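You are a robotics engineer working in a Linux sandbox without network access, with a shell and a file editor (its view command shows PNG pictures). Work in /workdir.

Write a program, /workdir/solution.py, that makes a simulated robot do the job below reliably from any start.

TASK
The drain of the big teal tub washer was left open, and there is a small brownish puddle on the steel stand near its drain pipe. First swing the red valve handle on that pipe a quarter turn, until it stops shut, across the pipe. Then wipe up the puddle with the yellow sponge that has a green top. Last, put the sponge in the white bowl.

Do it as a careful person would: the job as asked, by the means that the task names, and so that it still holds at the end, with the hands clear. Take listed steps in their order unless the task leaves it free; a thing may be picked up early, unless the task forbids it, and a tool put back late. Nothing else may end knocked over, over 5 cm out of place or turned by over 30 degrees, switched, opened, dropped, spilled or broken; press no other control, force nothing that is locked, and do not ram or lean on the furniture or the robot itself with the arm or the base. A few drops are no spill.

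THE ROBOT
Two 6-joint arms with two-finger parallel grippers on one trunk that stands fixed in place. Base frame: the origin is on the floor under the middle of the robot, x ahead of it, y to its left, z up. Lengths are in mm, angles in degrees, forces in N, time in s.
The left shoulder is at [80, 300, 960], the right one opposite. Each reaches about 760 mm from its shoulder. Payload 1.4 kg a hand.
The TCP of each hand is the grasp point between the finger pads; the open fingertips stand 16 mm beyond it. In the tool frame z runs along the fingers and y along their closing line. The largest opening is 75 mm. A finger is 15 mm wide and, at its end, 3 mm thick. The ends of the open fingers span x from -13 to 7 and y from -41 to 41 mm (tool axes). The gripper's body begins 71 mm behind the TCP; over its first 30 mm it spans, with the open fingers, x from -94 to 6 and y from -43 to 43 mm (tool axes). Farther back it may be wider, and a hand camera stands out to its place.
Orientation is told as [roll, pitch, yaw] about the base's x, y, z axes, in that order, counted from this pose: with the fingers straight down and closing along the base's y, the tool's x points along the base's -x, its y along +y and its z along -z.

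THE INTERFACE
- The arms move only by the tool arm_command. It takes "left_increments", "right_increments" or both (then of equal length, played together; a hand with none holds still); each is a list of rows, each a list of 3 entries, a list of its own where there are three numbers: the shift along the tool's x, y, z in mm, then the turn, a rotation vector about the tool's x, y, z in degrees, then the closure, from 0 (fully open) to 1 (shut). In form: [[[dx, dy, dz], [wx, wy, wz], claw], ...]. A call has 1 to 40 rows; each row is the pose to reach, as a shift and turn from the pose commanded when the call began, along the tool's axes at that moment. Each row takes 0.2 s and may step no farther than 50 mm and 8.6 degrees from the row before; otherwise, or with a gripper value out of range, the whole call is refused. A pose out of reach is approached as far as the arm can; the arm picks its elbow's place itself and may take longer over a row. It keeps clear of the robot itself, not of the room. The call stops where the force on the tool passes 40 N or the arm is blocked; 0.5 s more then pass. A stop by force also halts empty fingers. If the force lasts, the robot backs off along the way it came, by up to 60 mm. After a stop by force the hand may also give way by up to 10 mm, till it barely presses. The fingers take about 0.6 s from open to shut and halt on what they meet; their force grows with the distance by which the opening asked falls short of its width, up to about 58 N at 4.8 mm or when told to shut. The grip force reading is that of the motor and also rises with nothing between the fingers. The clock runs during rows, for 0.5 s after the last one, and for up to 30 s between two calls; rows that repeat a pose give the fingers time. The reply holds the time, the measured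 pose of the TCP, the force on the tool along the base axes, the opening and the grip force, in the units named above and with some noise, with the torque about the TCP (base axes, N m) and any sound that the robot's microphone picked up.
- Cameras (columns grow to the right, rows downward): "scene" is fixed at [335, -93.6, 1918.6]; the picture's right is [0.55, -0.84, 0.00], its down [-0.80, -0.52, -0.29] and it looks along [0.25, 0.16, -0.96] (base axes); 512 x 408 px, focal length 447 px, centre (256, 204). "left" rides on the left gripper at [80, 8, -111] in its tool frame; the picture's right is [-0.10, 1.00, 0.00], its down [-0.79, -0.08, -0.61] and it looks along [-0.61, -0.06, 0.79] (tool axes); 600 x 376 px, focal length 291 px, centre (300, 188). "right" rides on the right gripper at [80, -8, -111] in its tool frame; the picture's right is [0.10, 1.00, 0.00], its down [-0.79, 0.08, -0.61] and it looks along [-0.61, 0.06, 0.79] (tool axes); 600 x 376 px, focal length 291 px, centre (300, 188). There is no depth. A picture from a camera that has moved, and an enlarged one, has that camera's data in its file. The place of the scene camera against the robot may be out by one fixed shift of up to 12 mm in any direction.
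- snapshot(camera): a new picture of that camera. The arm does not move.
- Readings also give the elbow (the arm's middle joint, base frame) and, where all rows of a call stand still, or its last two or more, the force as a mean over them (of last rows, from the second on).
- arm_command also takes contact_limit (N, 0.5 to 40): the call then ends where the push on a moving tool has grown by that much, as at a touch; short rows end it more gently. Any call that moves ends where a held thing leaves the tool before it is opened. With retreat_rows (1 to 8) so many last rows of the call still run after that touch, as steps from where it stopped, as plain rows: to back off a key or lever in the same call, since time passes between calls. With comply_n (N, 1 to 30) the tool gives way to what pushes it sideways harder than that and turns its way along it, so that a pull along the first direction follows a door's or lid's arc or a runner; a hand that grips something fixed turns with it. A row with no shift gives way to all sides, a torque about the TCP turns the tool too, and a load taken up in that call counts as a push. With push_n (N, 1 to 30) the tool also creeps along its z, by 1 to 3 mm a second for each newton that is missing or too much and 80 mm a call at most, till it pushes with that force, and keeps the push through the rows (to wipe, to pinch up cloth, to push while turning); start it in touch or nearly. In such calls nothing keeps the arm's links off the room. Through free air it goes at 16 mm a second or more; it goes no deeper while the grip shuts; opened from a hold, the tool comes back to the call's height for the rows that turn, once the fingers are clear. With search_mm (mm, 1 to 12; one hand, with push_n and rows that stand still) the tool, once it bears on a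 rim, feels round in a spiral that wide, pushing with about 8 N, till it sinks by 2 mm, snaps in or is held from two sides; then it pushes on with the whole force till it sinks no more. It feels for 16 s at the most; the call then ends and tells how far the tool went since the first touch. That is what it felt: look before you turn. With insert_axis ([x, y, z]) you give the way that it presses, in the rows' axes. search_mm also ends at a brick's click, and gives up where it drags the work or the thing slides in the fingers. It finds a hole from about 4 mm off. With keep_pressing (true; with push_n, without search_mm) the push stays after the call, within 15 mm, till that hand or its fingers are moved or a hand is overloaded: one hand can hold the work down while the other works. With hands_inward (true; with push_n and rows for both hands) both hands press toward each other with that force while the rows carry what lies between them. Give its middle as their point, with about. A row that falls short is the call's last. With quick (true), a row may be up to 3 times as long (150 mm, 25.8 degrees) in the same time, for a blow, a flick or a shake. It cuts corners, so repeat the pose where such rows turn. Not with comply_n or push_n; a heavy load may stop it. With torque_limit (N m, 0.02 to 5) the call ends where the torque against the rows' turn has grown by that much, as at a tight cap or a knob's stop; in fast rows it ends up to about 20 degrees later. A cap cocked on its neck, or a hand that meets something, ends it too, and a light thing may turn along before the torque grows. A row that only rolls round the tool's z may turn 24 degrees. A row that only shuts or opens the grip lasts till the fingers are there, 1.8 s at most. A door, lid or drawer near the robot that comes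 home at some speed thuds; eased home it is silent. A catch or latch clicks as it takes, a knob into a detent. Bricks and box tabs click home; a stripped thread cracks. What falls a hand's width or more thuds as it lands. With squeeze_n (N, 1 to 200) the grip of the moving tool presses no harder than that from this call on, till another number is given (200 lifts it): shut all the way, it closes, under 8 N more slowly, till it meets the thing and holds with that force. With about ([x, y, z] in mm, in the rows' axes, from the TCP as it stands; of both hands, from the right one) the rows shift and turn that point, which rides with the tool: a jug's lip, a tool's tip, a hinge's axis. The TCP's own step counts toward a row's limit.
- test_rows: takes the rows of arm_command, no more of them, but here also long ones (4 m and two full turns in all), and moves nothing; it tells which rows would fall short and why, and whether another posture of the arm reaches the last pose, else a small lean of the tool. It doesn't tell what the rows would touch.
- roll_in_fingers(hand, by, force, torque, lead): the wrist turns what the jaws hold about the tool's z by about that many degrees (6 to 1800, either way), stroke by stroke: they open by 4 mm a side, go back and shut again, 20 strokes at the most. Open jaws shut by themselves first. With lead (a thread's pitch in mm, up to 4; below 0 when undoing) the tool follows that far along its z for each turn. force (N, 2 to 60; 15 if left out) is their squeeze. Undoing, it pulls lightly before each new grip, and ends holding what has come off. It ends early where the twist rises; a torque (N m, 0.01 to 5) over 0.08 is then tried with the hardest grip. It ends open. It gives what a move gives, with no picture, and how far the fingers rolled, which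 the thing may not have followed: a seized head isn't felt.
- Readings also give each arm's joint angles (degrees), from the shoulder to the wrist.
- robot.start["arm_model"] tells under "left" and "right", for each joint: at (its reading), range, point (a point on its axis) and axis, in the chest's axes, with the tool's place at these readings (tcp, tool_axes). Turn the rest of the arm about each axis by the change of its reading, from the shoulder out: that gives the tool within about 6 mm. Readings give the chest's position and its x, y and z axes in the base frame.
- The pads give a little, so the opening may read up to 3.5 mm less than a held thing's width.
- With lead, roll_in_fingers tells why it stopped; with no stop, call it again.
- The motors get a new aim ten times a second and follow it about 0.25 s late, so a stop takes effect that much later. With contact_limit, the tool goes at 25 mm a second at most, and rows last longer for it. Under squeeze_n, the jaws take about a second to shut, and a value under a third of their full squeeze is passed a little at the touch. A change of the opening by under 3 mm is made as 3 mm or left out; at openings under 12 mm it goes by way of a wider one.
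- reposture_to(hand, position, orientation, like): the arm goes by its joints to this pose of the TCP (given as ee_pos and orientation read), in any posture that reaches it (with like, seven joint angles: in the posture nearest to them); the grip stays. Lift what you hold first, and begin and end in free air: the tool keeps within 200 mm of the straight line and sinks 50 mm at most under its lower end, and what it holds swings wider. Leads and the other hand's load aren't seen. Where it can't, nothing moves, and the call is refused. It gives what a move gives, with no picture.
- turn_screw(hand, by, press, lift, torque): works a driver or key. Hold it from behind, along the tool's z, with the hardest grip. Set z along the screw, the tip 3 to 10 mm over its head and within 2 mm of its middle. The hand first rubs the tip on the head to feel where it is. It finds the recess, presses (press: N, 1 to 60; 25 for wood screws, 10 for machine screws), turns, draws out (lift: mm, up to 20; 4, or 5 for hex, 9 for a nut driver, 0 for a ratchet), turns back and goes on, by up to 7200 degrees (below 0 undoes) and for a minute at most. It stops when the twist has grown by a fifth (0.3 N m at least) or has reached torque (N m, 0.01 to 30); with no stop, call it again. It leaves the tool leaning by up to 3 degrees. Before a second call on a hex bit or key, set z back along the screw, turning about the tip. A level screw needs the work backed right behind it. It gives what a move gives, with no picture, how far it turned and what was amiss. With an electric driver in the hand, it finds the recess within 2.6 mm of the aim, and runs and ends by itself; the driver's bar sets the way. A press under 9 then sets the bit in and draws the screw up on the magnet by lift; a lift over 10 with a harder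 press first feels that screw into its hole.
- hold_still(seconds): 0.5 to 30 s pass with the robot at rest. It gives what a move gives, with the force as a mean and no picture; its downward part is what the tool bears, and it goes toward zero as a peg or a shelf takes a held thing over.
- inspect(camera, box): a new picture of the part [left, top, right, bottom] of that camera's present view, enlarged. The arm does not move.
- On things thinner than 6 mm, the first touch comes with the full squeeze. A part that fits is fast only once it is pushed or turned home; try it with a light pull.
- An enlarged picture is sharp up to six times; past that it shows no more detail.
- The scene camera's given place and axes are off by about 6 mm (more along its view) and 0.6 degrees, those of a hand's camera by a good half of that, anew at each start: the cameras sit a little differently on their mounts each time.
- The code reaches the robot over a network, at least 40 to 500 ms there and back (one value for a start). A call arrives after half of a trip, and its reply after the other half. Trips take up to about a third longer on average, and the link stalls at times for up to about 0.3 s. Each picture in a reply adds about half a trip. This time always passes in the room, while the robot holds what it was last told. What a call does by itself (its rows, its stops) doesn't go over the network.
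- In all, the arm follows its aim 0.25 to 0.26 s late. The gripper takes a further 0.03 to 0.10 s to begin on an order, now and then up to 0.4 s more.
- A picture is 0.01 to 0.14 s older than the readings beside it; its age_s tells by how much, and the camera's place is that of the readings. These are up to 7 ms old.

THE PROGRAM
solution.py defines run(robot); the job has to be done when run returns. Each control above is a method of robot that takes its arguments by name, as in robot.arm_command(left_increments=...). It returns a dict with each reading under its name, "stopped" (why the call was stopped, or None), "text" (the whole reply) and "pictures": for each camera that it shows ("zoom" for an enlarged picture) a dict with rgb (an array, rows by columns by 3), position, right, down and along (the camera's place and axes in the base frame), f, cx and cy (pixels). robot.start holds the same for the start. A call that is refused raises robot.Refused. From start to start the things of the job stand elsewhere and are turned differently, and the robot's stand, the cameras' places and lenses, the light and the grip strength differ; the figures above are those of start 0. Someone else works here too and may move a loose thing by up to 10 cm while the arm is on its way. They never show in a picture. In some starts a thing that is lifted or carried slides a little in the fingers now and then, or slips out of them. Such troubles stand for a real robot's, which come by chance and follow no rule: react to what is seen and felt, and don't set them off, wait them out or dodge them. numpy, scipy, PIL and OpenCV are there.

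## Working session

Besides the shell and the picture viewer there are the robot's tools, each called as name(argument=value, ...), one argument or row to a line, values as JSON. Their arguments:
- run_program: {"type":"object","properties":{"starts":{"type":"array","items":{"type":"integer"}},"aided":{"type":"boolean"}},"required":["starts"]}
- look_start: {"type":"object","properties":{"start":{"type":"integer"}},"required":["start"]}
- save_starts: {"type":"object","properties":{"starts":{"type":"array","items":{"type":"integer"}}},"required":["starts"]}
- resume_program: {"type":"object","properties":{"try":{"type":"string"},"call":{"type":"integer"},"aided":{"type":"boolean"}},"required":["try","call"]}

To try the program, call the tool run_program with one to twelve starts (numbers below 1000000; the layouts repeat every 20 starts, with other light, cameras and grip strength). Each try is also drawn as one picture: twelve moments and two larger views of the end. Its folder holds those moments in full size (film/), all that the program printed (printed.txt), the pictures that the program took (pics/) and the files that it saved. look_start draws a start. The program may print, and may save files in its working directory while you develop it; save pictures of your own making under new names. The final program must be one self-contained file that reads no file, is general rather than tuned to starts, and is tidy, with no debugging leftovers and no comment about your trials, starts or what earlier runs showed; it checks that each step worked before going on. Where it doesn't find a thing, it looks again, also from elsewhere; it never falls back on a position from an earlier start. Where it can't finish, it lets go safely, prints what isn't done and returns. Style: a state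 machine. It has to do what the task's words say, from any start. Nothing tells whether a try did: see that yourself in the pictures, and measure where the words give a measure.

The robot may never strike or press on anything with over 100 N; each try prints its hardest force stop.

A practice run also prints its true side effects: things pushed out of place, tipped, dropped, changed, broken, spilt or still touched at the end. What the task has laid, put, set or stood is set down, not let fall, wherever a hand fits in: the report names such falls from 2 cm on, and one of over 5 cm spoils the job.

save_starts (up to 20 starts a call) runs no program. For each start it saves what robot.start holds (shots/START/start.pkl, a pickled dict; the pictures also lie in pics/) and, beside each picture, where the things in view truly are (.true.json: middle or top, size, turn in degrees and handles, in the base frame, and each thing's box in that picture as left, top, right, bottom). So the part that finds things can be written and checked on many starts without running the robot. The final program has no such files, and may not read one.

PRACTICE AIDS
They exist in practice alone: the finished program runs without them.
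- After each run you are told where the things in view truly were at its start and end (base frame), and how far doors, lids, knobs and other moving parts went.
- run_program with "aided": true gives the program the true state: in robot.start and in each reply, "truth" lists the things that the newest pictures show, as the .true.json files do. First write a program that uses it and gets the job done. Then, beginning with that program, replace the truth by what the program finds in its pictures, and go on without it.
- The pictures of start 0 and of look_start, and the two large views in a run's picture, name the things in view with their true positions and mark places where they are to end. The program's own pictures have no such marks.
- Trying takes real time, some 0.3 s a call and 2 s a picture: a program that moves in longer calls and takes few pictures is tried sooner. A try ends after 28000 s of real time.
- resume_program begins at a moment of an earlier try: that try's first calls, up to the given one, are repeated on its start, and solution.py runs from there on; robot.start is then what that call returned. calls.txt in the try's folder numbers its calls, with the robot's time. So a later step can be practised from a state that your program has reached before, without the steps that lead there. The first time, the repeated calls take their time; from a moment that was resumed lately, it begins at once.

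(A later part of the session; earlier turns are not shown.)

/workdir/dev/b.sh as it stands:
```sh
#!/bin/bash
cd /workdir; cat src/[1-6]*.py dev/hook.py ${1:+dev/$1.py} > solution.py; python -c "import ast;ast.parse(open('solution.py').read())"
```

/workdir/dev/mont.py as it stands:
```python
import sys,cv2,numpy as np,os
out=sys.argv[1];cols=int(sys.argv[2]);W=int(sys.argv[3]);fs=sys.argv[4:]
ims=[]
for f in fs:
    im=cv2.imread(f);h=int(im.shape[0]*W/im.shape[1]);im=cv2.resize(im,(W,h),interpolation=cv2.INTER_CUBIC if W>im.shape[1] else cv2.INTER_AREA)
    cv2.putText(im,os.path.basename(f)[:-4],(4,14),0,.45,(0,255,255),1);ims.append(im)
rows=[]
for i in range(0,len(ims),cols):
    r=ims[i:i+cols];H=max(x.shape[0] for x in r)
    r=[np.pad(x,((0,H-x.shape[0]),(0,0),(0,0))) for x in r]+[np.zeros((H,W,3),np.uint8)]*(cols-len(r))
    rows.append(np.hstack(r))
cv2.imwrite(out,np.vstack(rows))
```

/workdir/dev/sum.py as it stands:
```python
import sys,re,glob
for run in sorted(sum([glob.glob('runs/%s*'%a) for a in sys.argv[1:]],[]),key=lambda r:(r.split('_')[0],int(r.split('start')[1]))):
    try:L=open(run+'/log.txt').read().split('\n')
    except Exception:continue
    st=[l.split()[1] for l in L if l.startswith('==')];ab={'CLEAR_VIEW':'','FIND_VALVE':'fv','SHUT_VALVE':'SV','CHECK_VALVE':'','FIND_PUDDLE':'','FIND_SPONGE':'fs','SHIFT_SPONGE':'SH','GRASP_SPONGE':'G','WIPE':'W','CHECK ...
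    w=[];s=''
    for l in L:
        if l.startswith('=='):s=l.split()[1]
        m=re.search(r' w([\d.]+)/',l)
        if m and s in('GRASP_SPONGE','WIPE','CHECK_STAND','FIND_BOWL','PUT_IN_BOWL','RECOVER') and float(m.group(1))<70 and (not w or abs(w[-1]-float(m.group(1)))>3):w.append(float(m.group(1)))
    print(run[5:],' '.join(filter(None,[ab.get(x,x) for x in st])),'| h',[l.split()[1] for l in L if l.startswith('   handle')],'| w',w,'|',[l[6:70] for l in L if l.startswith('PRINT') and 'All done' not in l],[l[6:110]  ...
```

```bash
cd /workdir && timeout 550 python dev/t_plan.py 2>&1 | cut -c1-260; dev/b.sh e14
```

```text
0 | grasp b-0 r494 z21 h-95 t52 j6 88 | wipe -41..12 gap45 | rel r627 z47 h1 t49 j6 0 off1 foot26 gap6 2.1s
1 | grasp b24 r520 z21 h73 t54 j6 -89 | wipe -32..33 gap18 | rel r714 z57 h3 t63 j6 0 off3 foot40 gap3 2.3s
2 | grasp b-0 r560 z21 h-6 t42 j6 0 | wipe -40..17 gap45 | rel r629 z43 h13 t42 j6 -0 off0 foot22 gap6 0.9s
3 | grasp b28 r592 z24 h-75 t56 j6 53 | wipe -41..12 gap46 | rel r723 z60 h-7 t68 j6 0 off1 foot42 gap4 1.6s
4 | shift [20.  0.] tw30 op48 (r537 z48 h15 t48 j6 -26) gap32 1.6s | grasp b20 r552 z21 h-71 t54 j6 56 | wipe -32..33 gap27 | rel r712 z56 h5 t63 j6 -0 off3 foot38 gap4 2.2s
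5 | shift [-120. -100.] tw-0 op75 (r747 z68 h-15 t76 j6 -45) gap17 1.6s | grasp b12 r666 z21 h-11 t54 j6 -11 | wipe -44..9 gap11 | rel r577 z39 h-11 t30 j6 0 off7 foot15 gap6 1.3s
6 | grasp b-0 r394 z21 h34 t42 j6 4 | wipe -32..33 gap29 | rel r444 z37 h76 t30 j6 0 off3 foot16 gap6 0.6s
7 | shift [-20.   0.] tw60 op48 (r617 z48 h-41 t48 j6 16) gap32 0.9s | grasp b-0 r605 z21 h-47 t42 j6 22 | wipe -40..17 gap43 | rel r586 z39 h-2 t33 j6 -0 off3 foot18 gap6 0.8s
8 | grasp b-0 r562 z21 h-78 t48 j6 64 | wipe -38..20 gap43 | rel r589 z39 h9 t33 j6 0 off4 foot19 gap6 1.0s
9 | shift [-40.  -0.] tw60 op48 (r642 z48 h-37 t48 j6 16) gap32 0.7s | grasp b-0 r610 z21 h-36 t42 j6 15 | wipe -31..32 gap34 | rel r573 z37 h6 t30 j6 0 off3 foot16 gap6 0.9s
10 | grasp b-0 r603 z21 h-7 t42 j6 -5 | wipe -31..32 gap34 | rel r605 z39 h10 t36 j6 0 off2 foot18 gap5 1.1s
11 | shift [-40.   0.] tw45 op48 (r668 z47 h-26 t52 j6 7) gap32 0.7s | grasp b-0 r637 z21 h-25 t46 j6 7 | wipe -42..12 gap47 | rel r590 z39 h6 t34 j6 -0 off3 foot18 gap6 0.8s
12 | grasp b-0 r350 z21 h102 t42 j6 -70 | wipe -32..33 gap32 | rel r371 z37 h67 t30 j6 -0 off3 foot16 gap6 0.5s
13 | grasp b-0 r509 z21 h59 t52 j6 -90 | wipe -41..12 gap45 | rel r664 z49 h-3 t52 j6 0 off0 foot28 gap6 1.6s
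14 | shift [-0.  0.] tw-30 op48 (r595 z48 h20 t48 j6 -36) gap32 1.2s | grasp b20 r588 z21 h30 t54 j6 -46 | wipe -42..13 gap45 | rel r584 z46 h-3 t33 j6 0 off6 foot19 gap6 1.5s
15 | grasp b-0 r508 z21 h-63 t44 j6 56 | wipe -34..29 gap33 | rel r671 z49 h5 t53 j6 -0 off3 foot28 gap6 0.9s
16 | grasp b-0 r470 z21 h-24 t42 j6 16 | wipe -31..32 gap34 | rel r594 z39 h9 t36 j6 -0 off2 foot18 gap5 1.0s
17 | grasp b28 r671 z24 h-4 t56 j6 -9 | wipe -41..12 gap46 | rel r543 z49 h-6 t32 j6 -0 off7 foot15 gap6 1.2s
18 | grasp b-0 r642 z21 h-7 t46 j6 0 | wipe -31..32 gap34 | rel r459 z37 h4 t31 j6 0 off4 foot17 gap6 1.0s
19 | grasp b12 r560 z21 h31 t54 j6 -54 | wipe -40..17 gap42 | rel r631 z41 h-7 t42 j6 -0 off3 foot18 gap3 2.8s
```

run_program(
  starts=[0,2,8,12,16],
  aided=true,
)

```text
start 0: the program ran to its end; ended at 253 s after 151 calls; force stops 0; side effects: none; picture: runs/021_start0/film.png
truly, at the start (base frame, mm): washer drain valve middle [673.0, -180.0, 919.0], turned to 90.0 degrees (shut 0.0, open 90.0); sponge middle [529.0, 144.0, 878.0]; enamel bowl middle [687.0, 308.0, 890.0], turned -119.0 degrees; steel beaker middle [590.0, 500.0, 912.0], turned -180.0 degrees; steel beaker middle [590.0, 630.0, 912.0], turned -90.0 degrees; blue flannel middle [633.0, -672.0, 865.0], its own corners [[533.0, -568.0, 865.0], [527.0, -765.0, 865.0], [726.0, -772.0, 865.0], [731.0, -575.0, 865.0]], 100% lying open
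truly, at the end (base frame, mm): washer drain valve middle [660.0, -193.0, 919.0], turned to -0.0 degrees (shut 0.0, open 90.0); sponge middle [690.0, 308.0, 894.0]; enamel bowl middle [689.0, 311.0, 890.0], turned -120.0 degrees; steel beaker middle [590.0, 500.0, 912.0], turned -180.0 degrees; steel beaker middle [590.0, 630.0, 912.0], turned -90.0 degrees; blue flannel middle [633.0, -672.0, 865.0], its own corners [[533.0, -568.0, 865.0], [527.0, -765.0, 865.0], [726.0, -772.0, 865.0], [731.0, -575.0, 865.0]], 100% lying open
truly, parts that move: washer drain valve turns from 0 (shut) to 90 (open) degrees: 90 at the start, -0 to 90 on the way, -0 at the end; steriliser door turns from 0 (shut) to 105 (open) degrees: 0 at the start, 0 to 0 on the way, 0 at the end; washer lid turns from 0 (shut) to 92 (open) degrees: -0 at the start, -0 to -0 on the way, -0 at the end; washer crank turns from 0 (shut) to 360 (open) degrees: 0 at the start, 0 to 0 on the way, 0 at the end; steriliser key slides from 0 (shut) to 3 (open) mm: -0 at the start, -0 to -0 on the way, -0 at the end; backflush valve turns from 0 (shut) to 90 (open) degrees: -0 at the start, -0 to -0 on the way, -0 at the end; filter pump slides from 0 (shut) to 60 (open) mm: -0 at the start, -0 to -0 on the way, -0 at the end
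GRASP_SPONGE: a finger has landed on something
PUT_IN_BOWL: the sponge has slipped out
The sponge has caught on the bowl's rim.
All done.

start 2: the program ran to its end; ended at 216 s after 145 calls; force stops 0; side effects: none; picture: runs/021_start2/film.png
truly, at the start (base frame, mm): washer drain valve middle [673.0, -80.0, 919.0], turned to 90.0 degrees (shut 0.0, open 90.0); sponge middle [617.0, 246.0, 878.0]; enamel bowl middle [672.0, 446.0, 890.0], turned 149.0 degrees; blue flannel middle [633.0, -572.0, 865.0], its own corners [[533.0, -468.0, 865.0], [527.0, -665.0, 865.0], [726.0, -672.0, 865.0], [731.0, -475.0, 865.0]], 100% lying open; steel beaker middle [590.0, 600.0, 912.0], turned -180.0 degrees; steriliser door middle [834.0, 345.0, 987.0], turned to 0.0 degrees (shut 0.0, open 105.0)
truly, at the end (base frame, mm): washer drain valve middle [660.0, -93.0, 919.0], turned to -0.0 degrees (shut 0.0, open 90.0); sponge middle [657.0, 428.0, 907.0]; enamel bowl middle [668.0, 442.0, 890.0], turned 155.0 degrees; steel beaker middle [590.0, 600.0, 912.0], turned -180.0 degrees; blue flannel middle [633.0, -572.0, 865.0], its own corners [[533.0, -468.0, 865.0], [527.0, -665.0, 865.0], [726.0, -672.0, 865.0], [731.0, -475.0, 865.0]], 100% lying open
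truly, parts that move: washer drain valve turns from 0 (shut) to 90 (open) degrees: 90 at the start, -0 to 90 on the way, -0 at the end; steriliser door turns from 0 (shut) to 105 (open) degrees: 0 at the start, 0 to 0 on the way, 0 at the end; washer lid turns from 0 (shut) to 92 (open) degrees: -0 at the start, -0 to -0 on the way, -0 at the end; washer crank turns from 0 (shut) to 360 (open) degrees: 0 at the start, 0 to 0 on the way, 0 at the end; steriliser key slides from 0 (shut) to 3 (open) mm: -0 at the start, -0 to -0 on the way, -0 at the end; backflush valve turns from 0 (shut) to 90 (open) degrees: -0 at the start, -0 to -0 on the way, -0 at the end; filter pump slides from 0 (shut) to 60 (open) mm: -0 at the start, -0 to -0 on the way, -0 at the end
GRASP_SPONGE: a finger has landed on something
PUT_IN_BOWL: the sponge has slipped out
All done.

start 8: the program ran to its end; ended at 267 s after 180 calls; force stops 0; side effects: none; picture: runs/021_start8/film.png
truly, at the start (base frame, mm): washer drain valve middle [673.0, -130.0, 919.0], turned to 90.0 degrees (shut 0.0, open 90.0); sponge middle [601.0, 148.0, 878.0]; enamel bowl middle [641.0, 391.0, 890.0], turned -123.0 degrees; steel beaker middle [590.0, 550.0, 912.0], turned -180.0 degrees; blue flannel middle [633.0, -622.0, 865.0], its own corners [[533.0, -518.0, 865.0], [527.0, -715.0, 865.0], [726.0, -722.0, 865.0], [731.0, -525.0, 865.0]], 100% lying open; steel beaker middle [590.0, 680.0, 912.0], turned -90.0 degrees; steriliser door middle [834.0, 295.0, 987.0], turned to 0.0 degrees (shut 0.0, open 105.0)
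truly, at the end (base frame, mm): washer drain valve middle [660.0, -143.0, 919.0], turned to -0.0 degrees (shut 0.0, open 90.0); sponge middle [630.0, 386.0, 895.0]; enamel bowl middle [634.0, 387.0, 890.0], turned -123.0 degrees; steel beaker middle [590.0, 550.0, 912.0], turned -180.0 degrees; steel beaker middle [590.0, 680.0, 912.0], turned -90.0 degrees; blue flannel middle [633.0, -622.0, 865.0], its own corners [[533.0, -518.0, 865.0], [527.0, -715.0, 865.0], [726.0, -722.0, 865.0], [731.0, -525.0, 865.0]], 100% lying open
truly, parts that move: washer drain valve turns from 0 (shut) to 90 (open) degrees: 90 at the start, -0 to 90 on the way, -0 at the end; steriliser door turns from 0 (shut) to 105 (open) degrees: 0 at the start, 0 to 0 on the way, 0 at the end; washer lid turns from 0 (shut) to 92 (open) degrees: -0 at the start, -0 to -0 on the way, -0 at the end; washer crank turns from 0 (shut) to 360 (open) degrees: 0 at the start, 0 to 0 on the way, 0 at the end; steriliser key slides from 0 (shut) to 3 (open) mm: -0 at the start, -0 to -0 on the way, -0 at the end; backflush valve turns from 0 (shut) to 90 (open) degrees: -0 at the start, -0 to -0 on the way, -0 at the end; filter pump slides from 0 (shut) to 60 (open) mm: -0 at the start, -0 to -0 on the way, -0 at the end
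GRASP_SPONGE: a finger has landed on something
WIPE: the sponge has slid in the fingers
PUT_IN_BOWL: the sponge has slipped out
The sponge has caught on the bowl's rim.
All done.

start 12: the program ran to its end; ended at 206 s after 139 calls; force stops 0; side effects: none; picture: runs/021_start12/film.png
truly, at the start (base frame, mm): washer drain valve middle [532.0, 349.0, 919.0], turned to 90.0 degrees (shut 0.0, open 90.0); sponge middle [330.0, 522.0, 878.0]; enamel bowl middle [203.0, 641.0, 890.0], turned -174.0 degrees; steel beaker middle [-7.0, 771.0, 912.0], turned -135.0 degrees; steriliser door middle [346.0, 763.0, 987.0], turned to 0.0 degrees (shut 0.0, open 105.0); washing tablet middle [481.0, 622.0, 869.0], turned -45.0 degrees; steriliser key middle [424.0, 764.0, 1134.0], slid to -0.0 (shut 0.0, open 3.0); washing tablet middle [523.0, 665.0, 869.0], turned -45.0 degrees; steel beaker middle [-99.0, 863.0, 912.0], turned -45.0 degrees
truly, at the end (base frame, mm): washer drain valve middle [532.0, 330.0, 919.0], turned to -0.0 degrees (shut 0.0, open 90.0); sponge middle [180.0, 660.0, 898.0]; enamel bowl middle [183.0, 654.0, 890.0], turned -176.0 degrees; washing tablet middle [481.0, 622.0, 869.0], turned -45.0 degrees
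truly, parts that move: washer drain valve turns from 0 (shut) to 90 (open) degrees: 90 at the start, -0 to 90 on the way, -0 at the end; steriliser door turns from 0 (shut) to 105 (open) degrees: 0 at the start, 0 to 0 on the way, 0 at the end; steriliser key slides from 0 (shut) to 3 (open) mm: -0 at the start, -0 to -0 on the way, -0 at the end; washer lid turns from 0 (shut) to 92 (open) degrees: -0 at the start, -0 to -0 on the way, -0 at the end; washer crank turns from 0 (shut) to 360 (open) degrees: 0 at the start, 0 to 0 on the way, 0 at the end
GRASP_SPONGE: a finger has landed on something
PUT_IN_BOWL: the sponge has slipped out
All done.

start 16: the program ran to its end; ended at 292 s after 153 calls; force stops 0; side effects: none; picture: runs/021_start16/film.png
truly, at the start (base frame, mm): washer drain valve middle [623.0, -130.0, 919.0], turned to 90.0 degrees (shut 0.0, open 90.0); sponge middle [527.0, 245.0, 878.0]; enamel bowl middle [646.0, 396.0, 890.0], turned 104.0 degrees; steel beaker middle [540.0, 550.0, 912.0], turned -180.0 degrees; blue flannel middle [583.0, -622.0, 865.0], its own corners [[483.0, -518.0, 865.0], [477.0, -715.0, 865.0], [676.0, -722.0, 865.0], [681.0, -525.0, 865.0]], 100% lying open; steriliser door middle [784.0, 295.0, 987.0], turned to 0.0 degrees (shut 0.0, open 105.0); steel beaker middle [540.0, 680.0, 912.0], turned -90.0 degrees; washing tablet middle [780.0, 100.0, 869.0], turned -90.0 degrees
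truly, at the end (base frame, mm): washer drain valve middle [610.0, -143.0, 919.0], turned to -0.0 degrees (shut 0.0, open 90.0); sponge middle [627.0, 421.0, 906.0]; enamel bowl middle [641.0, 409.0, 890.0], turned 106.0 degrees; steel beaker middle [540.0, 550.0, 912.0], turned -180.0 degrees; steel beaker middle [540.0, 680.0, 912.0], turned -90.0 degrees; blue flannel middle [583.0, -622.0, 865.0], its own corners [[483.0, -518.0, 865.0], [477.0, -715.0, 865.0], [676.0, -722.0, 865.0], [681.0, -525.0, 865.0]], 100% lying open
truly, parts that move: washer drain valve turns from 0 (shut) to 90 (open) degrees: 90 at the start, -0 to 90 on the way, -0 at the end; steriliser door turns from 0 (shut) to 105 (open) degrees: 0 at the start, 0 to 0 on the way, 0 at the end; washer lid turns from 0 (shut) to 92 (open) degrees: -0 at the start, -0 to -0 on the way, -0 at the end; washer crank turns from 0 (shut) to 360 (open) degrees: 0 at the start, 0 to 0 on the way, 0 at the end; steriliser key slides from 0 (shut) to 3 (open) mm: -0 at the start, -0 to -0 on the way, -0 at the end; backflush valve turns from 0 (shut) to 90 (open) degrees: -0 at the start, -0 to -0 on the way, -0 at the end; filter pump slides from 0 (shut) to 60 (open) mm: -0 at the start, -0 to -0 on the way, -0 at the end
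WIPE: the sponge has slid in the fingers
PUT_IN_BOWL: the sponge has slipped out
All done.
```

```bash
cd /workdir && python dev/sum.py 021 && for s in 2 12 16; do echo "--- $s"; grep -A40 'FAULT bowl late' runs/021_start$s/log.txt | cut -c1-190; done; ls runs/021_start2/film
```

```text
021_start0 fv SV fs G REC fs G W P REC fs G P P cb | h ['-90.2'] | w [37.4, 20.3, 33.3] | ['GRASP_SPONGE: a finger has landed on something', 'PUT_IN_BOWL: the sponge has slipped out', "The sponge has caught on the bowl's rim."] []
021_start2 fv SV fs G REC fs G W P REC fs G P cb | h ['-90.6'] | w [35.6, 20.1, 35.3] | ['GRASP_SPONGE: a finger has landed on something', 'PUT_IN_BOWL: the sponge has slipped out'] ['left None ["left hand out of reach, approached as far as the arm can: row 1 (row 1: the arm can\'t take t']
021_start8 fv SV fs G REC fs G W REC fs G W P REC fs G P P cb | h ['-91.3'] | w [34.0, 20.0, 25.2, 22.1] | ['GRASP_SPONGE: a finger has landed on something', 'WIPE: the sponge has slid in the fingers', 'PUT_IN_BOWL: the sponge has slipped out', "The sponge has caught on the bowl's rim."] []
021_start12 fv SV fs G REC fs G W P REC fs G P cb | h ['-89.9'] | w [36.4, 19.9, 36.9] | ['GRASP_SPONGE: a finger has landed on something', 'PUT_IN_BOWL: the sponge has slipped out'] []
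021_start16 fv SV fs G W REC fs G W P REC fs G P cb | h ['-91.2'] | w [32.4, 20.8, 35.6] | ['WIPE: the sponge has slid in the fingers', 'PUT_IN_BOWL: the sponge has slipped out'] ['right stopped in row 3 (right hand): the arm was blocked (hand on something outside); the commanded pose']
--- 2
FAULT bowl late
  shove [-32.5 -23.4   0. ]
== PUT_IN_BOWL t 198.6
   plan_release 0.7s 
   l t203 [640.3 431.8 969.4] h13 t40 miss [1.3 1.8 2. ] F [-4. -1. -0.] w34.0/10 sp [649. 421. 962.] 14 top 981.0
   pic 42 put_in_bowl_left
   load 42 True
FAULT skip
   l t207 [640.7 432.7 913.5] h13 t35 miss [ 4.4  3.3 11.1] F [-3. -1.  2.] w34.0/10 sp [649. 422. 909.] 16 top 935.0
   !! left None ["left hand out of reach, approached as far as the arm can: row 1 (row 1: the arm can't take that pose from this posture; short by 0.0 mm and 3.0 degrees)"]
   l t209 [642.7 432.8 914.5] h13 t35 miss [0. 0. 0.] F [-6. -1. -2.] w74.6/0 sp [659. 427. 908.] 25 top 947.0
   l t212 [643.4 432.8 978.2] h13 t42 miss [-0.8 -0.4  1. ] F [12.  3.  3.] w74.6/0 sp [657. 428. 907.] 27 top 946.0
== CHECK_BOWL t 212.2
   l t215 [ 310.3  416.7 1028. ] h24 t45 miss [-0.  -0.   2.2] F [ 2. -0.  2.] w74.6/0 sp [657. 428. 907.] 27 top 946.0
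   pic 43 check_bowl_scene
   pic 44 check_bowl_scene
   bowl 44 [662.5 448.  919.4] asked [667.5 449.8 919.4] (0.58, array([161.2, 153.1, 145.8], dtype=float32), np.float32(172.12503), np.float64(1.0))
   pic 45 check_bowl_scene
PRINT All done.
--- 12
FAULT bowl late
  shove [-33.5  21.8   0. ]
== PUT_IN_BOWL t 188.4
   plan_release 0.5s 
   l t194 [187.9 662.9 973.9] h71 t30 miss [ 0.4  0.1 -1.9] F [-1. -4. -2.] w35.4/9 sp [172. 663. 961.] 73 top 985.0
   pic 40 put_in_bowl_left
   load 40 True
FAULT skip
   l t197 [188.2 669.1 909.2] h71 t31 miss [0.7 6.3 4.8] F [0. 2. 3.] w35.5/9 sp [173. 669. 901.] 72 top 925.0
   l t199 [187.6 668.8 908.6] h71 t31 miss [0.1 5.9 4.3] F [ 1. -1.  3.] w75.0/0 sp [174. 659. 898.] 81 top 927.0
   l t202 [188.  663.3 977.1] h71 t31 miss [2.4 0.4 3.2] F [ 1.  3. -0.] w75.0/0 sp [180. 660. 898.] 89 top 927.0
== CHECK_BOWL t 201.5
   l t205 [ 337.5  272.7 1030.6] h-6 t46 miss [ 2.3 -3.2  4.7] F [1. 1. 2.] w75.0/0 sp [180. 660. 898.] 89 top 927.0
   pic 41 check_bowl_scene
   pic 42 check_bowl_scene
   bowl 42 [201.5 652.1 923.5] asked [201.9 650.9 923.5] (0.61, array([139.8, 137.1, 130.7], dtype=float32), np.float32(220.50273), np.float64(1.0))
   pic 43 check_bowl_scene
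PRINT All done.
--- 16
FAULT bowl late
  shove [-33.5  21.8   0. ]
== PUT_IN_BOWL t 269.0
   plan_release 0.6s 
   l t276 [616.2 419.1 972.5] h12 t38 miss [0.2 1.2 3.5] F [ 4.  1. -1.] w34.0/9 sp [617. 417. 966.] 13 top 986.0
   pic 44 put_in_bowl_left
   load 44 True
FAULT skip
   l t281 [616.4 419.9 910.3] h13 t31 miss [ 3.6  2.7 10.5] F [-8. -1.  0.] w34.0/10 sp [618. 418. 908.] 14 top 937.0
   l t282 [616.2 418.3 905. ] h12 t31 miss [3.4 1.1 5.2] F [-7. -2. -0.] w75.0/0 sp [626. 421. 907.] 13 top 944.0
   l t286 [619.3 418.  965.7] h12 t37 miss [ 0.5 -0.9 -2.6] F [-5. -2. -3.] w75.0/0 sp [627. 421. 906.] 12 top 944.0
== CHECK_BOWL t 285.7
   l t289 [ 312.5  418.5 1030.4] h25 t46 miss [2.1 1.8 4.5] F [ 2. -1.  2.] w75.0/0 sp [627. 421. 906.] 12 top 944.0
   pic 45 check_bowl_scene
   pic 46 check_bowl_scene
   bowl 46 [640.9 408.4 918.9] asked [642.9 408.6 918.9] (0.72, array([179. , 175.8, 172.2], dtype=float32), np.float32(202.30649), np.float64(1.0))
   pic 47 check_bowl_scene
PRINT All done.
00_0s.png
01_17s.png
02_33s.png
03_57s.png
04_74s.png
05_81s.png
06_109s.png
07_116s.png
08_146s.png
09_175s.png
10_197s.png
11_216s.png
```

```bash
cd /workdir && grep -B12 -A14 '!! right' runs/021_start16/log.txt | cut -c1-330; python dev/mont.py /tmp/o.png 3 520 runs/021_start2/d45*.jpg runs/021_start16/d47*.jpg runs/021_start12/d43*.jpg
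```

```text
   obs 10 red True [0.2 3. ] [ 614.  -130.9    0.2] top 861.7
   plan_swing 0.1s 
   r t44 [ 629.1 -131.5  942.9] h0 t40 miss [ 0.4 -0.6 -4.2] F [5. 1. 1.] w36.0/0 v 90.0 pos -2
   r t45 [ 640.9 -130.9  923. ] h0 t40 miss [-0.7 -0.1 -0.8] F [-10.  -3.  -2.] w36.0/0 v 90.0 pos -0
   r t47 [ 642.9 -131.6  926.2] h0 t40 miss [ 1.3 -0.8  2.4] F [-8. -2. -2.] w13.0/0 v 90.0 pos -1
   r t50 [ 640.1 -144.9  920.8] h-1 t37 miss [ 0.5 -3.6 -3.1] F [-0.  5.  0.] w15.2/17 v 73.3 pos -28
   r t53 [ 631.6 -154.9  921.5] h-2 t34 miss [-0.1 -2.7 -2.7] F [ 3.  4. -0.] w16.4/24 v 46.6 pos -53
   r t56 [ 621.2 -159.1  923.9] h-3 t32 miss [ 1.7 -0.9 -0.6] F [ 9.  3. -0.] w17.6/36 v 24.3 pos -75
   r t58 [ 609.  -158.2  926.3] h-4 t30 miss [0.4 0.3 1.7] F [12.  2.  2.] w17.8/34 v 3.0 pos -99
   r t60 [ 607.4 -157.8  925.9] h-4 t29 miss [-1.3  0.7  1.3] F [ 6.  0. -2.] w17.8/33 v 1.3 pos -103
   r t61 [ 606.2 -157.8  925.3] h-4 t29 miss [-2.5  0.6  0.7] F [15.  2.  0.] w17.6/33 v 0.5 pos -105
   r t63 [ 605.4 -157.8  925.6] h-4 t29 miss [-3.3  0.7  0.9] F [21.  2.  1.] w17.6/33 v -0.0 pos -106
   !! right stopped in row 3 (right hand): the arm was blocked (hand on something outside); the commanded pose is now the measured one []
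   r t65 [ 609.9 -158.8  927. ] h-4 t30 miss [0. 0. 0.] F [-3.  0.  0.] w17.4/31 v -0.0 pos -97
   r t68 [ 610.  -160.3  927.6] h-5 t30 miss [ 0.1 -1.5  0.6] F [-5. -1. -3.] w17.2/30 v -0.0 pos -97
   r t69 [ 610.3 -159.2  927.9] h-5 t30 miss [ 0.3 -0.5  0.9] F [-1. -0. -0.] w36.2/0 v -0.0 pos -96
   r t72 [ 596.7 -159.6  960.8] h-5 t30 miss [ 1.5 -1.6  1. ] F [ 3. -0. -2.] w36.2/0 v -0.0 pos -120
   r t74 [ 587.7 -157.8  999.5] h-4 t30 miss [-0.1 -0.5  1.7] F [-0. -0. -2.] w36.2/0 v -0.0 pos -133
   r t76 [ 588.  -157.1 1000.7] h-5 t30 miss [0.3 0.3 2.9] F [ 4. -0. -1.] w75.0/0 v -0.0 pos -133
== CHECK_VALVE t 75.7
   r t81 [ 553.1 -150.9 1019.5] h17 t35 miss [-0.5 -1.6  5.7] F [-5. -2. -3.] w75.0/0 v -0.0 pos -162
   pic 11 check_valve_right
   obs 11 red True [0.1 0.6] [ 613.2 -130.1  269.1] top 861.8
   obs 11 brown True [0.4 0.5] [582.7   8.6] top 861.6
   handle -91.2
== FIND_PUDDLE t 82.0
   r t87 [ 309.9 -416.3 1029.2] h-24 t46 miss [-0.5  0.4  3.3] F [2. 0. 3.] w75.0/0 sp [527. 245. 878.] -24 top 894.0
```

View /tmp/o.png

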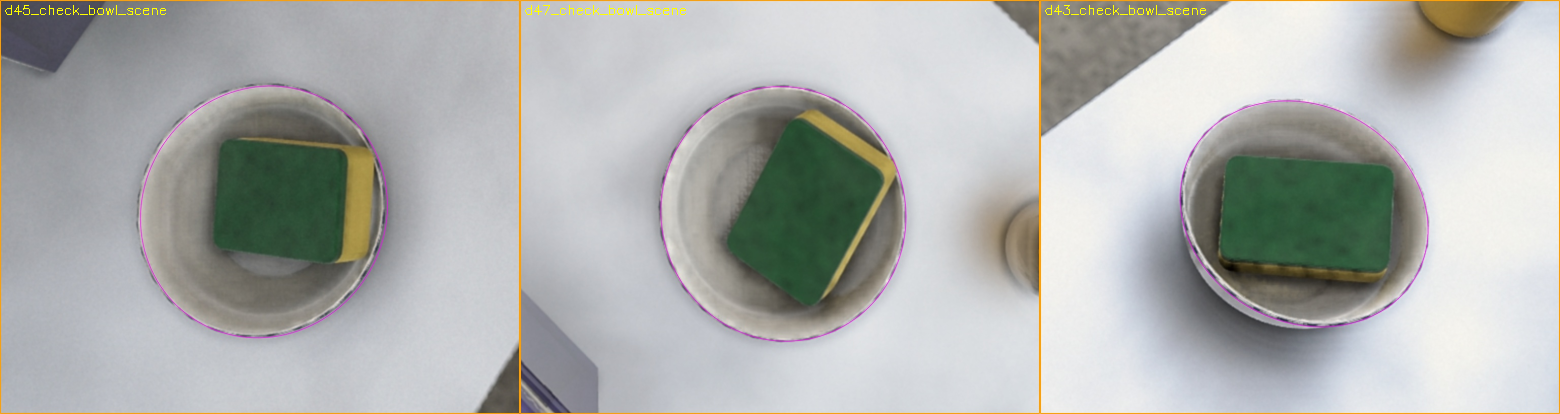

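```bash
cd /workdir && dev/b.sh && tail -5 solution.py
```

```text
def print(*a): builtins.print(*a);log('PRINT',*a)
_run=run
def run(robot):
    try:_run(robot)
    finally:flush();pickle.dump(_data,open('moves.pkl','wb'))
```

run_program(
  starts=[140,241,342,443,544,645,746,847,948,1049],
  aided=false,
)

```text
start 140: the program ran to its end; ended at 160 s after 95 calls; force stops 0; side effects: none; picture: runs/022_start140/film.png
truly, at the start (base frame, mm): washer drain valve middle [673.0, -180.0, 919.0], turned to 90.0 degrees (shut 0.0, open 90.0); sponge middle [529.0, 144.0, 878.0]; enamel bowl middle [687.0, 308.0, 890.0], turned -119.0 degrees; steel beaker middle [590.0, 500.0, 912.0], turned -180.0 degrees; steel beaker middle [590.0, 630.0, 912.0], turned -90.0 degrees; blue flannel middle [633.0, -672.0, 865.0], its own corners [[533.0, -568.0, 865.0], [527.0, -765.0, 865.0], [726.0, -772.0, 865.0], [731.0, -575.0, 865.0]], 100% lying open
truly, at the end (base frame, mm): washer drain valve middle [660.0, -193.0, 919.0], turned to -0.0 degrees (shut 0.0, open 90.0); sponge middle [688.0, 306.0, 894.0]; enamel bowl middle [687.0, 308.0, 890.0], turned -119.0 degrees; steel beaker middle [590.0, 500.0, 912.0], turned -180.0 degrees; steel beaker middle [590.0, 630.0, 912.0], turned -90.0 degrees; blue flannel middle [633.0, -672.0, 865.0], its own corners [[533.0, -568.0, 865.0], [527.0, -765.0, 865.0], [726.0, -772.0, 865.0], [731.0, -575.0, 865.0]], 100% lying open
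truly, parts that move: washer drain valve turns from 0 (shut) to 90 (open) degrees: 90 at the start, -0 to 90 on the way, -0 at the end; steriliser door turns from 0 (shut) to 105 (open) degrees: 0 at the start, 0 to 0 on the way, 0 at the end; washer lid turns from 0 (shut) to 92 (open) degrees: -0 at the start, -0 to -0 on the way, -0 at the end; washer crank turns from 0 (shut) to 360 (open) degrees: 0 at the start, 0 to 0 on the way, 0 at the end; steriliser key slides from 0 (shut) to 3 (open) mm: -0 at the start, -0 to -0 on the way, -0 at the end; backflush valve turns from 0 (shut) to 90 (open) degrees: -0 at the start, -0 to -0 on the way, -0 at the end; filter pump slides from 0 (shut) to 60 (open) mm: -0 at the start, -0 to -0 on the way, -0 at the end
All done.

start 241: the program ran to its end; ended at 837 s after 423 calls; force stops 0; side effects: sponge was laid on the spill, not wiped over it; picture: runs/022_start241/film.png
truly, at the start (base frame, mm): washer drain valve middle [455.0, -568.0, 919.0], turned to 90.0 degrees (shut 0.0, open 90.0); sponge middle [583.0, -314.0, 878.0]; enamel bowl middle [797.0, -261.0, 890.0], turned 105.0 degrees; washer lid middle [514.0, -797.0, 1139.0], turned to -0.0 degrees (shut 0.0, open 92.0)
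truly, at the end (base frame, mm): washer drain valve middle [436.0, -568.0, 919.0], turned to -0.0 degrees (shut 0.0, open 90.0); sponge middle [491.0, -451.0, 895.0]; enamel bowl middle [797.0, -261.0, 890.0], turned 105.0 degrees; washer lid middle [514.0, -797.0, 1139.0], turned to -0.0 degrees (shut 0.0, open 92.0)
truly, parts that move: washer drain valve turns from 0 (shut) to 90 (open) degrees: 90 at the start, -0 to 90 on the way, -0 at the end; washer lid turns from 0 (shut) to 92 (open) degrees: -0 at the start, -0 to -0 on the way, -0 at the end; steriliser door turns from 0 (shut) to 105 (open) degrees: 0 at the start, 0 to 0 on the way, 0 at the end
WIPE: the sponge has slid in the fingers
FIND_SPONGE: the sponge is nowhere to be seen
FIND_SPONGE: the sponge is nowhere to be seen
FIND_SPONGE: the sponge is nowhere to be seen
FIND_SPONGE: the sponge is nowhere to be seen
FIND_SPONGE: the sponge is nowhere to be seen
FIND_SPONGE: the sponge is nowhere to be seen
FIND_SPONGE: the sponge is nowhere to be seen
FIND_SPONGE: the sponge is nowhere to be seen
FIND_SPONGE: the sponge is nowhere to be seen
Not done: wiping up the puddle, putting the sponge in the bowl

start 342: the program ran to its end; ended at 154 s after 97 calls; force stops 0; side effects: none; picture: runs/022_start342/film.png
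truly, at the start (base frame, mm): washer drain valve middle [673.0, -80.0, 919.0], turned to 90.0 degrees (shut 0.0, open 90.0); sponge middle [617.0, 246.0, 878.0]; enamel bowl middle [672.0, 446.0, 890.0], turned 149.0 degrees; steel beaker middle [590.0, 600.0, 912.0], turned -180.0 degrees; blue flannel middle [633.0, -572.0, 865.0], its own corners [[533.0, -468.0, 865.0], [527.0, -665.0, 865.0], [726.0, -672.0, 865.0], [731.0, -475.0, 865.0]], 100% lying open; steriliser door middle [834.0, 345.0, 987.0], turned to 0.0 degrees (shut 0.0, open 105.0)
truly, at the end (base frame, mm): washer drain valve middle [660.0, -93.0, 919.0], turned to -0.0 degrees (shut 0.0, open 90.0); sponge middle [673.0, 443.0, 895.0]; enamel bowl middle [672.0, 446.0, 890.0], turned 149.0 degrees; steel beaker middle [590.0, 600.0, 912.0], turned -180.0 degrees; blue flannel middle [633.0, -572.0, 865.0], its own corners [[533.0, -468.0, 865.0], [527.0, -665.0, 865.0], [726.0, -672.0, 865.0], [731.0, -475.0, 865.0]], 100% lying open; steel beaker middle [590.0, 730.0, 912.0], turned -90.0 degrees
truly, parts that move: washer drain valve turns from 0 (shut) to 90 (open) degrees: 90 at the start, -0 to 90 on the way, -0 at the end; steriliser door turns from 0 (shut) to 105 (open) degrees: 0 at the start, 0 to 0 on the way, 0 at the end; washer lid turns from 0 (shut) to 92 (open) degrees: -0 at the start, -0 to -0 on the way, -0 at the end; washer crank turns from 0 (shut) to 360 (open) degrees: 0 at the start, 0 to 0 on the way, 0 at the end; steriliser key slides from 0 (shut) to 3 (open) mm: -0 at the start, -0 to -0 on the way, -0 at the end; backflush valve turns from 0 (shut) to 90 (open) degrees: -0 at the start, -0 to -0 on the way, -0 at the end; filter pump slides from 0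 (shut) to 60 (open) mm: -0 at the start, -0 to -0 on the way, -0 at the end
All done.

start 443: the program ran to its end; ended at 167 s after 97 calls; force stops 0; side effects: sponge was let fall 2 cm into its place; picture: runs/022_start443/film.png
truly, at the start (base frame, mm): washer drain valve middle [723.0, -180.0, 919.0], turned to 90.0 degrees (shut 0.0, open 90.0); sponge middle [628.0, 84.0, 878.0]; enamel bowl middle [810.0, 204.0, 890.0], turned -89.0 degrees; steel beaker middle [640.0, 500.0, 912.0], turned -180.0 degrees
truly, at the end (base frame, mm): washer drain valve middle [710.0, -193.0, 919.0], turned to -0.0 degrees (shut 0.0, open 90.0); sponge middle [808.0, 205.0, 895.0]; enamel bowl middle [810.0, 204.0, 890.0], turned -89.0 degrees; steel beaker middle [640.0, 500.0, 912.0], turned -180.0 degrees
truly, parts that move: washer drain valve turns from 0 (shut) to 90 (open) degrees: 90 at the start, -0 to 90 on the way, -0 at the end; washer lid turns from 0 (shut) to 92 (open) degrees: -0 at the start, -0 to -0 on the way, -0 at the end; washer crank turns from 0 (shut) to 360 (open) degrees: 0 at the start, 0 to 0 on the way, 0 at the end; steriliser door turns from 0 (shut) to 105 (open) degrees: 0 at the start, 0 to 0 on the way, -0 at the end; steriliser key slides from 0 (shut) to 3 (open) mm: -0 at the start, -0 to -0 on the way, -0 at the end; backflush valve turns from 0 (shut) to 90 (open) degrees: -0 at the start, -0 to -0 on the way, -0 at the end; filter pump slides from 0 (shut) to 60 (open) mm: -0 at the start, -0 to -0 on the way, -0 at the end
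All done.

start 544: the program ran to its end; ended at 178 s after 119 calls; force stops 0; side effects: sponge was let fall 4 cm into its place; picture: runs/022_start544/film.png
truly, at the start (base frame, mm): washer drain valve middle [723.0, -80.0, 919.0], turned to 90.0 degrees (shut 0.0, open 90.0); sponge middle [584.0, 156.0, 878.0]; enamel bowl middle [790.0, 362.0, 890.0], turned 169.0 degrees; steel beaker middle [640.0, 600.0, 912.0], turned -180.0 degrees; blue flannel middle [683.0, -572.0, 865.0], its own corners [[583.0, -468.0, 865.0], [577.0, -665.0, 865.0], [776.0, -672.0, 865.0], [781.0, -475.0, 865.0]], 100% lying open
truly, at the end (base frame, mm): washer drain valve middle [710.0, -93.0, 919.0], turned to -0.0 degrees (shut 0.0, open 90.0); sponge middle [789.0, 362.0, 894.0]; enamel bowl middle [790.0, 362.0, 890.0], turned 168.0 degrees; steel beaker middle [640.0, 600.0, 912.0], turned -180.0 degrees; blue flannel middle [683.0, -572.0, 865.0], its own corners [[583.0, -468.0, 865.0], [577.0, -665.0, 865.0], [776.0, -672.0, 865.0], [781.0, -475.0, 865.0]], 100% lying open
truly, parts that move: washer drain valve turns from 0 (shut) to 90 (open) degrees: 90 at the start, -0 to 90 on the way, -0 at the end; washer lid turns from 0 (shut) to 92 (open) degrees: -0 at the start, -0 to -0 on the way, -0 at the end; washer crank turns from 0 (shut) to 360 (open) degrees: 0 at the start, 0 to 0 on the way, 0 at the end; steriliser door turns from 0 (shut) to 105 (open) degrees: 0 at the start, 0 to 0 on the way, 0 at the end; steriliser key slides from 0 (shut) to 3 (open) mm: -0 at the start, -0 to -0 on the way, -0 at the end; backflush valve turns from 0 (shut) to 90 (open) degrees: -0 at the start, -0 to -0 on the way, -0 at the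 end; filter pump slides from 0 (shut) to 60 (open) mm: -0 at the start, -0 to -0 on the way, -0 at the end
All done.

start 645: the program ran to its end; ended at 185 s after 120 calls; force stops 0; side effects: none; picture: runs/022_start645/film.png
truly, at the start (base frame, mm): washer drain valve middle [723.0, -130.0, 919.0], turned to 90.0 degrees (shut 0.0, open 90.0); sponge middle [788.0, 101.0, 878.0]; enamel bowl middle [635.0, 188.0, 890.0], turned 104.0 degrees; steel beaker middle [640.0, 550.0, 912.0], turned -180.0 degrees; blue flannel middle [683.0, -622.0, 865.0], its own corners [[583.0, -518.0, 865.0], [577.0, -715.0, 865.0], [776.0, -722.0, 865.0], [781.0, -525.0, 865.0]], 100% lying open
truly, at the end (base frame, mm): washer drain valve middle [710.0, -143.0, 919.0], turned to -0.0 degrees (shut 0.0, open 90.0); sponge middle [633.0, 187.0, 894.0]; enamel bowl middle [634.0, 188.0, 890.0], turned 103.0 degrees; steel beaker middle [640.0, 550.0, 912.0], turned -180.0 degrees
truly, parts that move: washer drain valve turns from 0 (shut) to 90 (open) degrees: 90 at the start, -0 to 90 on the way, -0 at the end; washer lid turns from 0 (shut) to 92 (open) degrees: -0 at the start, -0 to -0 on the way, -0 at the end; washer crank turns from 0 (shut) to 360 (open) degrees: 0 at the start, 0 to 0 on the way, 0 at the end; steriliser door turns from 0 (shut) to 105 (open) degrees: 0 at the start, 0 to 0 on the way, 0 at the end
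All done.

start 746: the program ran to its end; ended at 138 s after 90 calls; force stops 0; side effects: none; picture: runs/022_start746/film.png
truly, at the start (base frame, mm): washer drain valve middle [568.0, 384.0, 919.0], turned to 90.0 degrees (shut 0.0, open 90.0); sponge middle [368.0, 545.0, 878.0]; enamel bowl middle [168.0, 730.0, 890.0], turned 24.0 degrees; steel beaker middle [28.0, 806.0, 912.0], turned -135.0 degrees; steriliser door middle [381.0, 798.0, 987.0], turned to 0.0 degrees (shut 0.0, open 105.0); washing tablet middle [516.0, 658.0, 869.0], turned -45.0 degrees; steel beaker middle [-64.0, 898.0, 912.0], turned -45.0 degrees; washing tablet middle [559.0, 700.0, 869.0], turned -45.0 degrees
truly, at the end (base frame, mm): washer drain valve middle [568.0, 366.0, 919.0], turned to -0.0 degrees (shut 0.0, open 90.0); sponge middle [170.0, 725.0, 895.0]; enamel bowl middle [168.0, 730.0, 890.0], turned 24.0 degrees; washing tablet middle [516.0, 658.0, 869.0], turned -45.0 degrees
truly, parts that move: washer drain valve turns from 0 (shut) to 90 (open) degrees: 90 at the start, -0 to 90 on the way, -0 at the end; steriliser door turns from 0 (shut) to 105 (open) degrees: 0 at the start, 0 to 0 on the way, 0 at the end; steriliser key slides from 0 (shut) to 3 (open) mm: -0 at the start, -0 to -0 on the way, -0 at the end; washer lid turns from 0 (shut) to 92 (open) degrees: -0 at the start, -0 to -0 on the way, -0 at the end; washer crank turns from 0 (shut) to 360 (open) degrees: 0 at the start, 0 to 0 on the way, 0 at the end; backflush valve turns from 0 (shut) to 90 (open) degrees: -0 at the start, -0 to -0 on the way, -0 at the end
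All done.

start 847: the program ran to its end; ended at 176 s after 121 calls; force stops 0; side effects: none; picture: runs/022_start847/film.png
truly, at the start (base frame, mm): washer drain valve middle [623.0, -180.0, 919.0], turned to 90.0 degrees (shut 0.0, open 90.0); sponge middle [643.0, 79.0, 878.0]; enamel bowl middle [645.0, 278.0, 890.0], turned 86.0 degrees; steel beaker middle [540.0, 500.0, 912.0], turned -180.0 degrees; steel beaker middle [540.0, 630.0, 912.0], turned -90.0 degrees; steriliser door middle [784.0, 245.0, 987.0], turned to 0.0 degrees (shut 0.0, open 105.0); blue flannel middle [583.0, -672.0, 865.0], its own corners [[483.0, -568.0, 865.0], [477.0, -765.0, 865.0], [676.0, -772.0, 865.0], [681.0, -575.0, 865.0]], 100% lying open
truly, at the end (base frame, mm): washer drain valve middle [610.0, -193.0, 919.0], turned to -0.0 degrees (shut 0.0, open 90.0); sponge middle [642.0, 278.0, 894.0]; enamel bowl middle [645.0, 278.0, 890.0], turned 86.0 degrees; steel beaker middle [540.0, 500.0, 912.0], turned -180.0 degrees; steel beaker middle [540.0, 630.0, 912.0], turned -90.0 degrees; blue flannel middle [583.0, -672.0, 865.0], its own corners [[483.0, -568.0, 865.0], [477.0, -765.0, 865.0], [676.0, -772.0, 865.0], [681.0, -575.0, 865.0]], 100% lying open
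truly, parts that move: washer drain valve turns from 0 (shut) to 90 (open) degrees: 90 at the start, -0 to 90 on the way, -0 at the end; steriliser door turns from 0 (shut) to 105 (open) degrees: 0 at the start, 0 to 0 on the way, 0 at the end; washer lid turns from 0 (shut) to 92 (open) degrees: -0 at the start, -0 to -0 on the way, -0 at the end; steriliser key slides from 0 (shut) to 3 (open) mm: -0 at the start, -0 to -0 on the way, -0 at the end; backflush valve turns from 0 (shut) to 90 (open) degrees: -0 at the start, -0 to -0 on the way, -0 at the end; filter pump slides from 0 (shut) to 60 (open) mm: -0 at the start, -0 to -0 on the way, -0 at the end
All done.

start 948: the program ran to its end; ended at 183 s after 124 calls; force stops 0; side effects: none; picture: runs/022_start948/film.png
truly, at the start (base frame, mm): washer drain valve middle [673.0, -130.0, 919.0], turned to 90.0 degrees (shut 0.0, open 90.0); sponge middle [601.0, 148.0, 878.0]; enamel bowl middle [641.0, 391.0, 890.0], turned -123.0 degrees; steel beaker middle [590.0, 550.0, 912.0], turned -180.0 degrees; blue flannel middle [633.0, -622.0, 865.0], its own corners [[533.0, -518.0, 865.0], [527.0, -715.0, 865.0], [726.0, -722.0, 865.0], [731.0, -525.0, 865.0]], 100% lying open; steriliser door middle [834.0, 295.0, 987.0], turned to 0.0 degrees (shut 0.0, open 105.0)
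truly, at the end (base frame, mm): washer drain valve middle [660.0, -143.0, 919.0], turned to -0.0 degrees (shut 0.0, open 90.0); sponge middle [641.0, 390.0, 895.0]; enamel bowl middle [641.0, 391.0, 890.0], turned -123.0 degrees; steel beaker middle [590.0, 550.0, 912.0], turned -180.0 degrees; blue flannel middle [633.0, -622.0, 865.0], its own corners [[533.0, -518.0, 865.0], [527.0, -715.0, 865.0], [726.0, -722.0, 865.0], [731.0, -525.0, 865.0]], 100% lying open
truly, parts that move: washer drain valve turns from 0 (shut) to 90 (open) degrees: 90 at the start, 0 to 90 on the way, -0 at the end; steriliser door turns from 0 (shut) to 105 (open) degrees: 0 at the start, 0 to 0 on the way, 0 at the end; washer lid turns from 0 (shut) to 92 (open) degrees: -0 at the start, -0 to -0 on the way, -0 at the end; washer crank turns from 0 (shut) to 360 (open) degrees: 0 at the start, 0 to 0 on the way, 0 at the end; steriliser key slides from 0 (shut) to 3 (open) mm: -0 at the start, -0 to -0 on the way, -0 at the end; backflush valve turns from 0 (shut) to 90 (open) degrees: -0 at the start, -0 to -0 on the way, -0 at the end; filter pump slides from 0 (shut) to 60 (open) mm: -0 at the start, -0 to -0 on the way, -0 at the end
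WIPE: the sponge has slid in the fingers
All done.

start 1049: the program ran to its end; ended at 217 s after 116 calls; force stops 0; side effects: none; picture: runs/022_start1049/film.png
truly, at the start (base frame, mm): washer drain valve middle [623.0, -130.0, 919.0], turned to 90.0 degrees (shut 0.0, open 90.0); sponge middle [680.0, 110.0, 878.0]; enamel bowl middle [628.0, 364.0, 890.0], turned 162.0 degrees; steel beaker middle [540.0, 550.0, 912.0], turned -180.0 degrees; blue flannel middle [583.0, -622.0, 865.0], its own corners [[483.0, -518.0, 865.0], [477.0, -715.0, 865.0], [676.0, -722.0, 865.0], [681.0, -525.0, 865.0]], 100% lying open; steriliser door middle [784.0, 295.0, 987.0], turned to 0.0 degrees (shut 0.0, open 105.0); steel beaker middle [540.0, 680.0, 912.0], turned -90.0 degrees; washing tablet middle [780.0, 100.0, 869.0], turned -90.0 degrees
truly, at the end (base frame, mm): washer drain valve middle [610.0, -143.0, 919.0], turned to -0.0 degrees (shut 0.0, open 90.0); sponge middle [623.0, 364.0, 896.0]; enamel bowl middle [628.0, 364.0, 890.0], turned 162.0 degrees; steel beaker middle [540.0, 550.0, 912.0], turned -180.0 degrees; blue flannel middle [583.0, -622.0, 865.0], its own corners [[483.0, -518.0, 865.0], [477.0, -715.0, 865.0], [676.0, -722.0, 865.0], [681.0, -525.0, 865.0]], 100% lying open; steel beaker middle [540.0, 680.0, 912.0], turned -90.0 degrees
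truly, parts that move: washer drain valve turns from 0 (shut) to 90 (open) degrees: 90 at the start, -0 to 90 on the way, -0 at the end; steriliser door turns from 0 (shut) to 105 (open) degrees: 0 at the start, 0 to 0 on the way, 0 at the end; washer lid turns from 0 (shut) to 92 (open) degrees: -0 at the start, -0 to -0 on the way, -0 at the end; washer crank turns from 0 (shut) to 360 (open) degrees: 0 at the start, 0 to 0 on the way, 0 at the end; steriliser key slides from 0 (shut) to 3 (open) mm: -0 at the start, -0 to -0 on the way, -0 at the end; backflush valve turns from 0 (shut) to 90 (open) degrees: -0 at the start, -0 to -0 on the way, -0 at the end; filter pump slides from 0 (shut) to 60 (open) mm: -0 at the start, -0 to -0 on the way, -0 at the end
All done.
```

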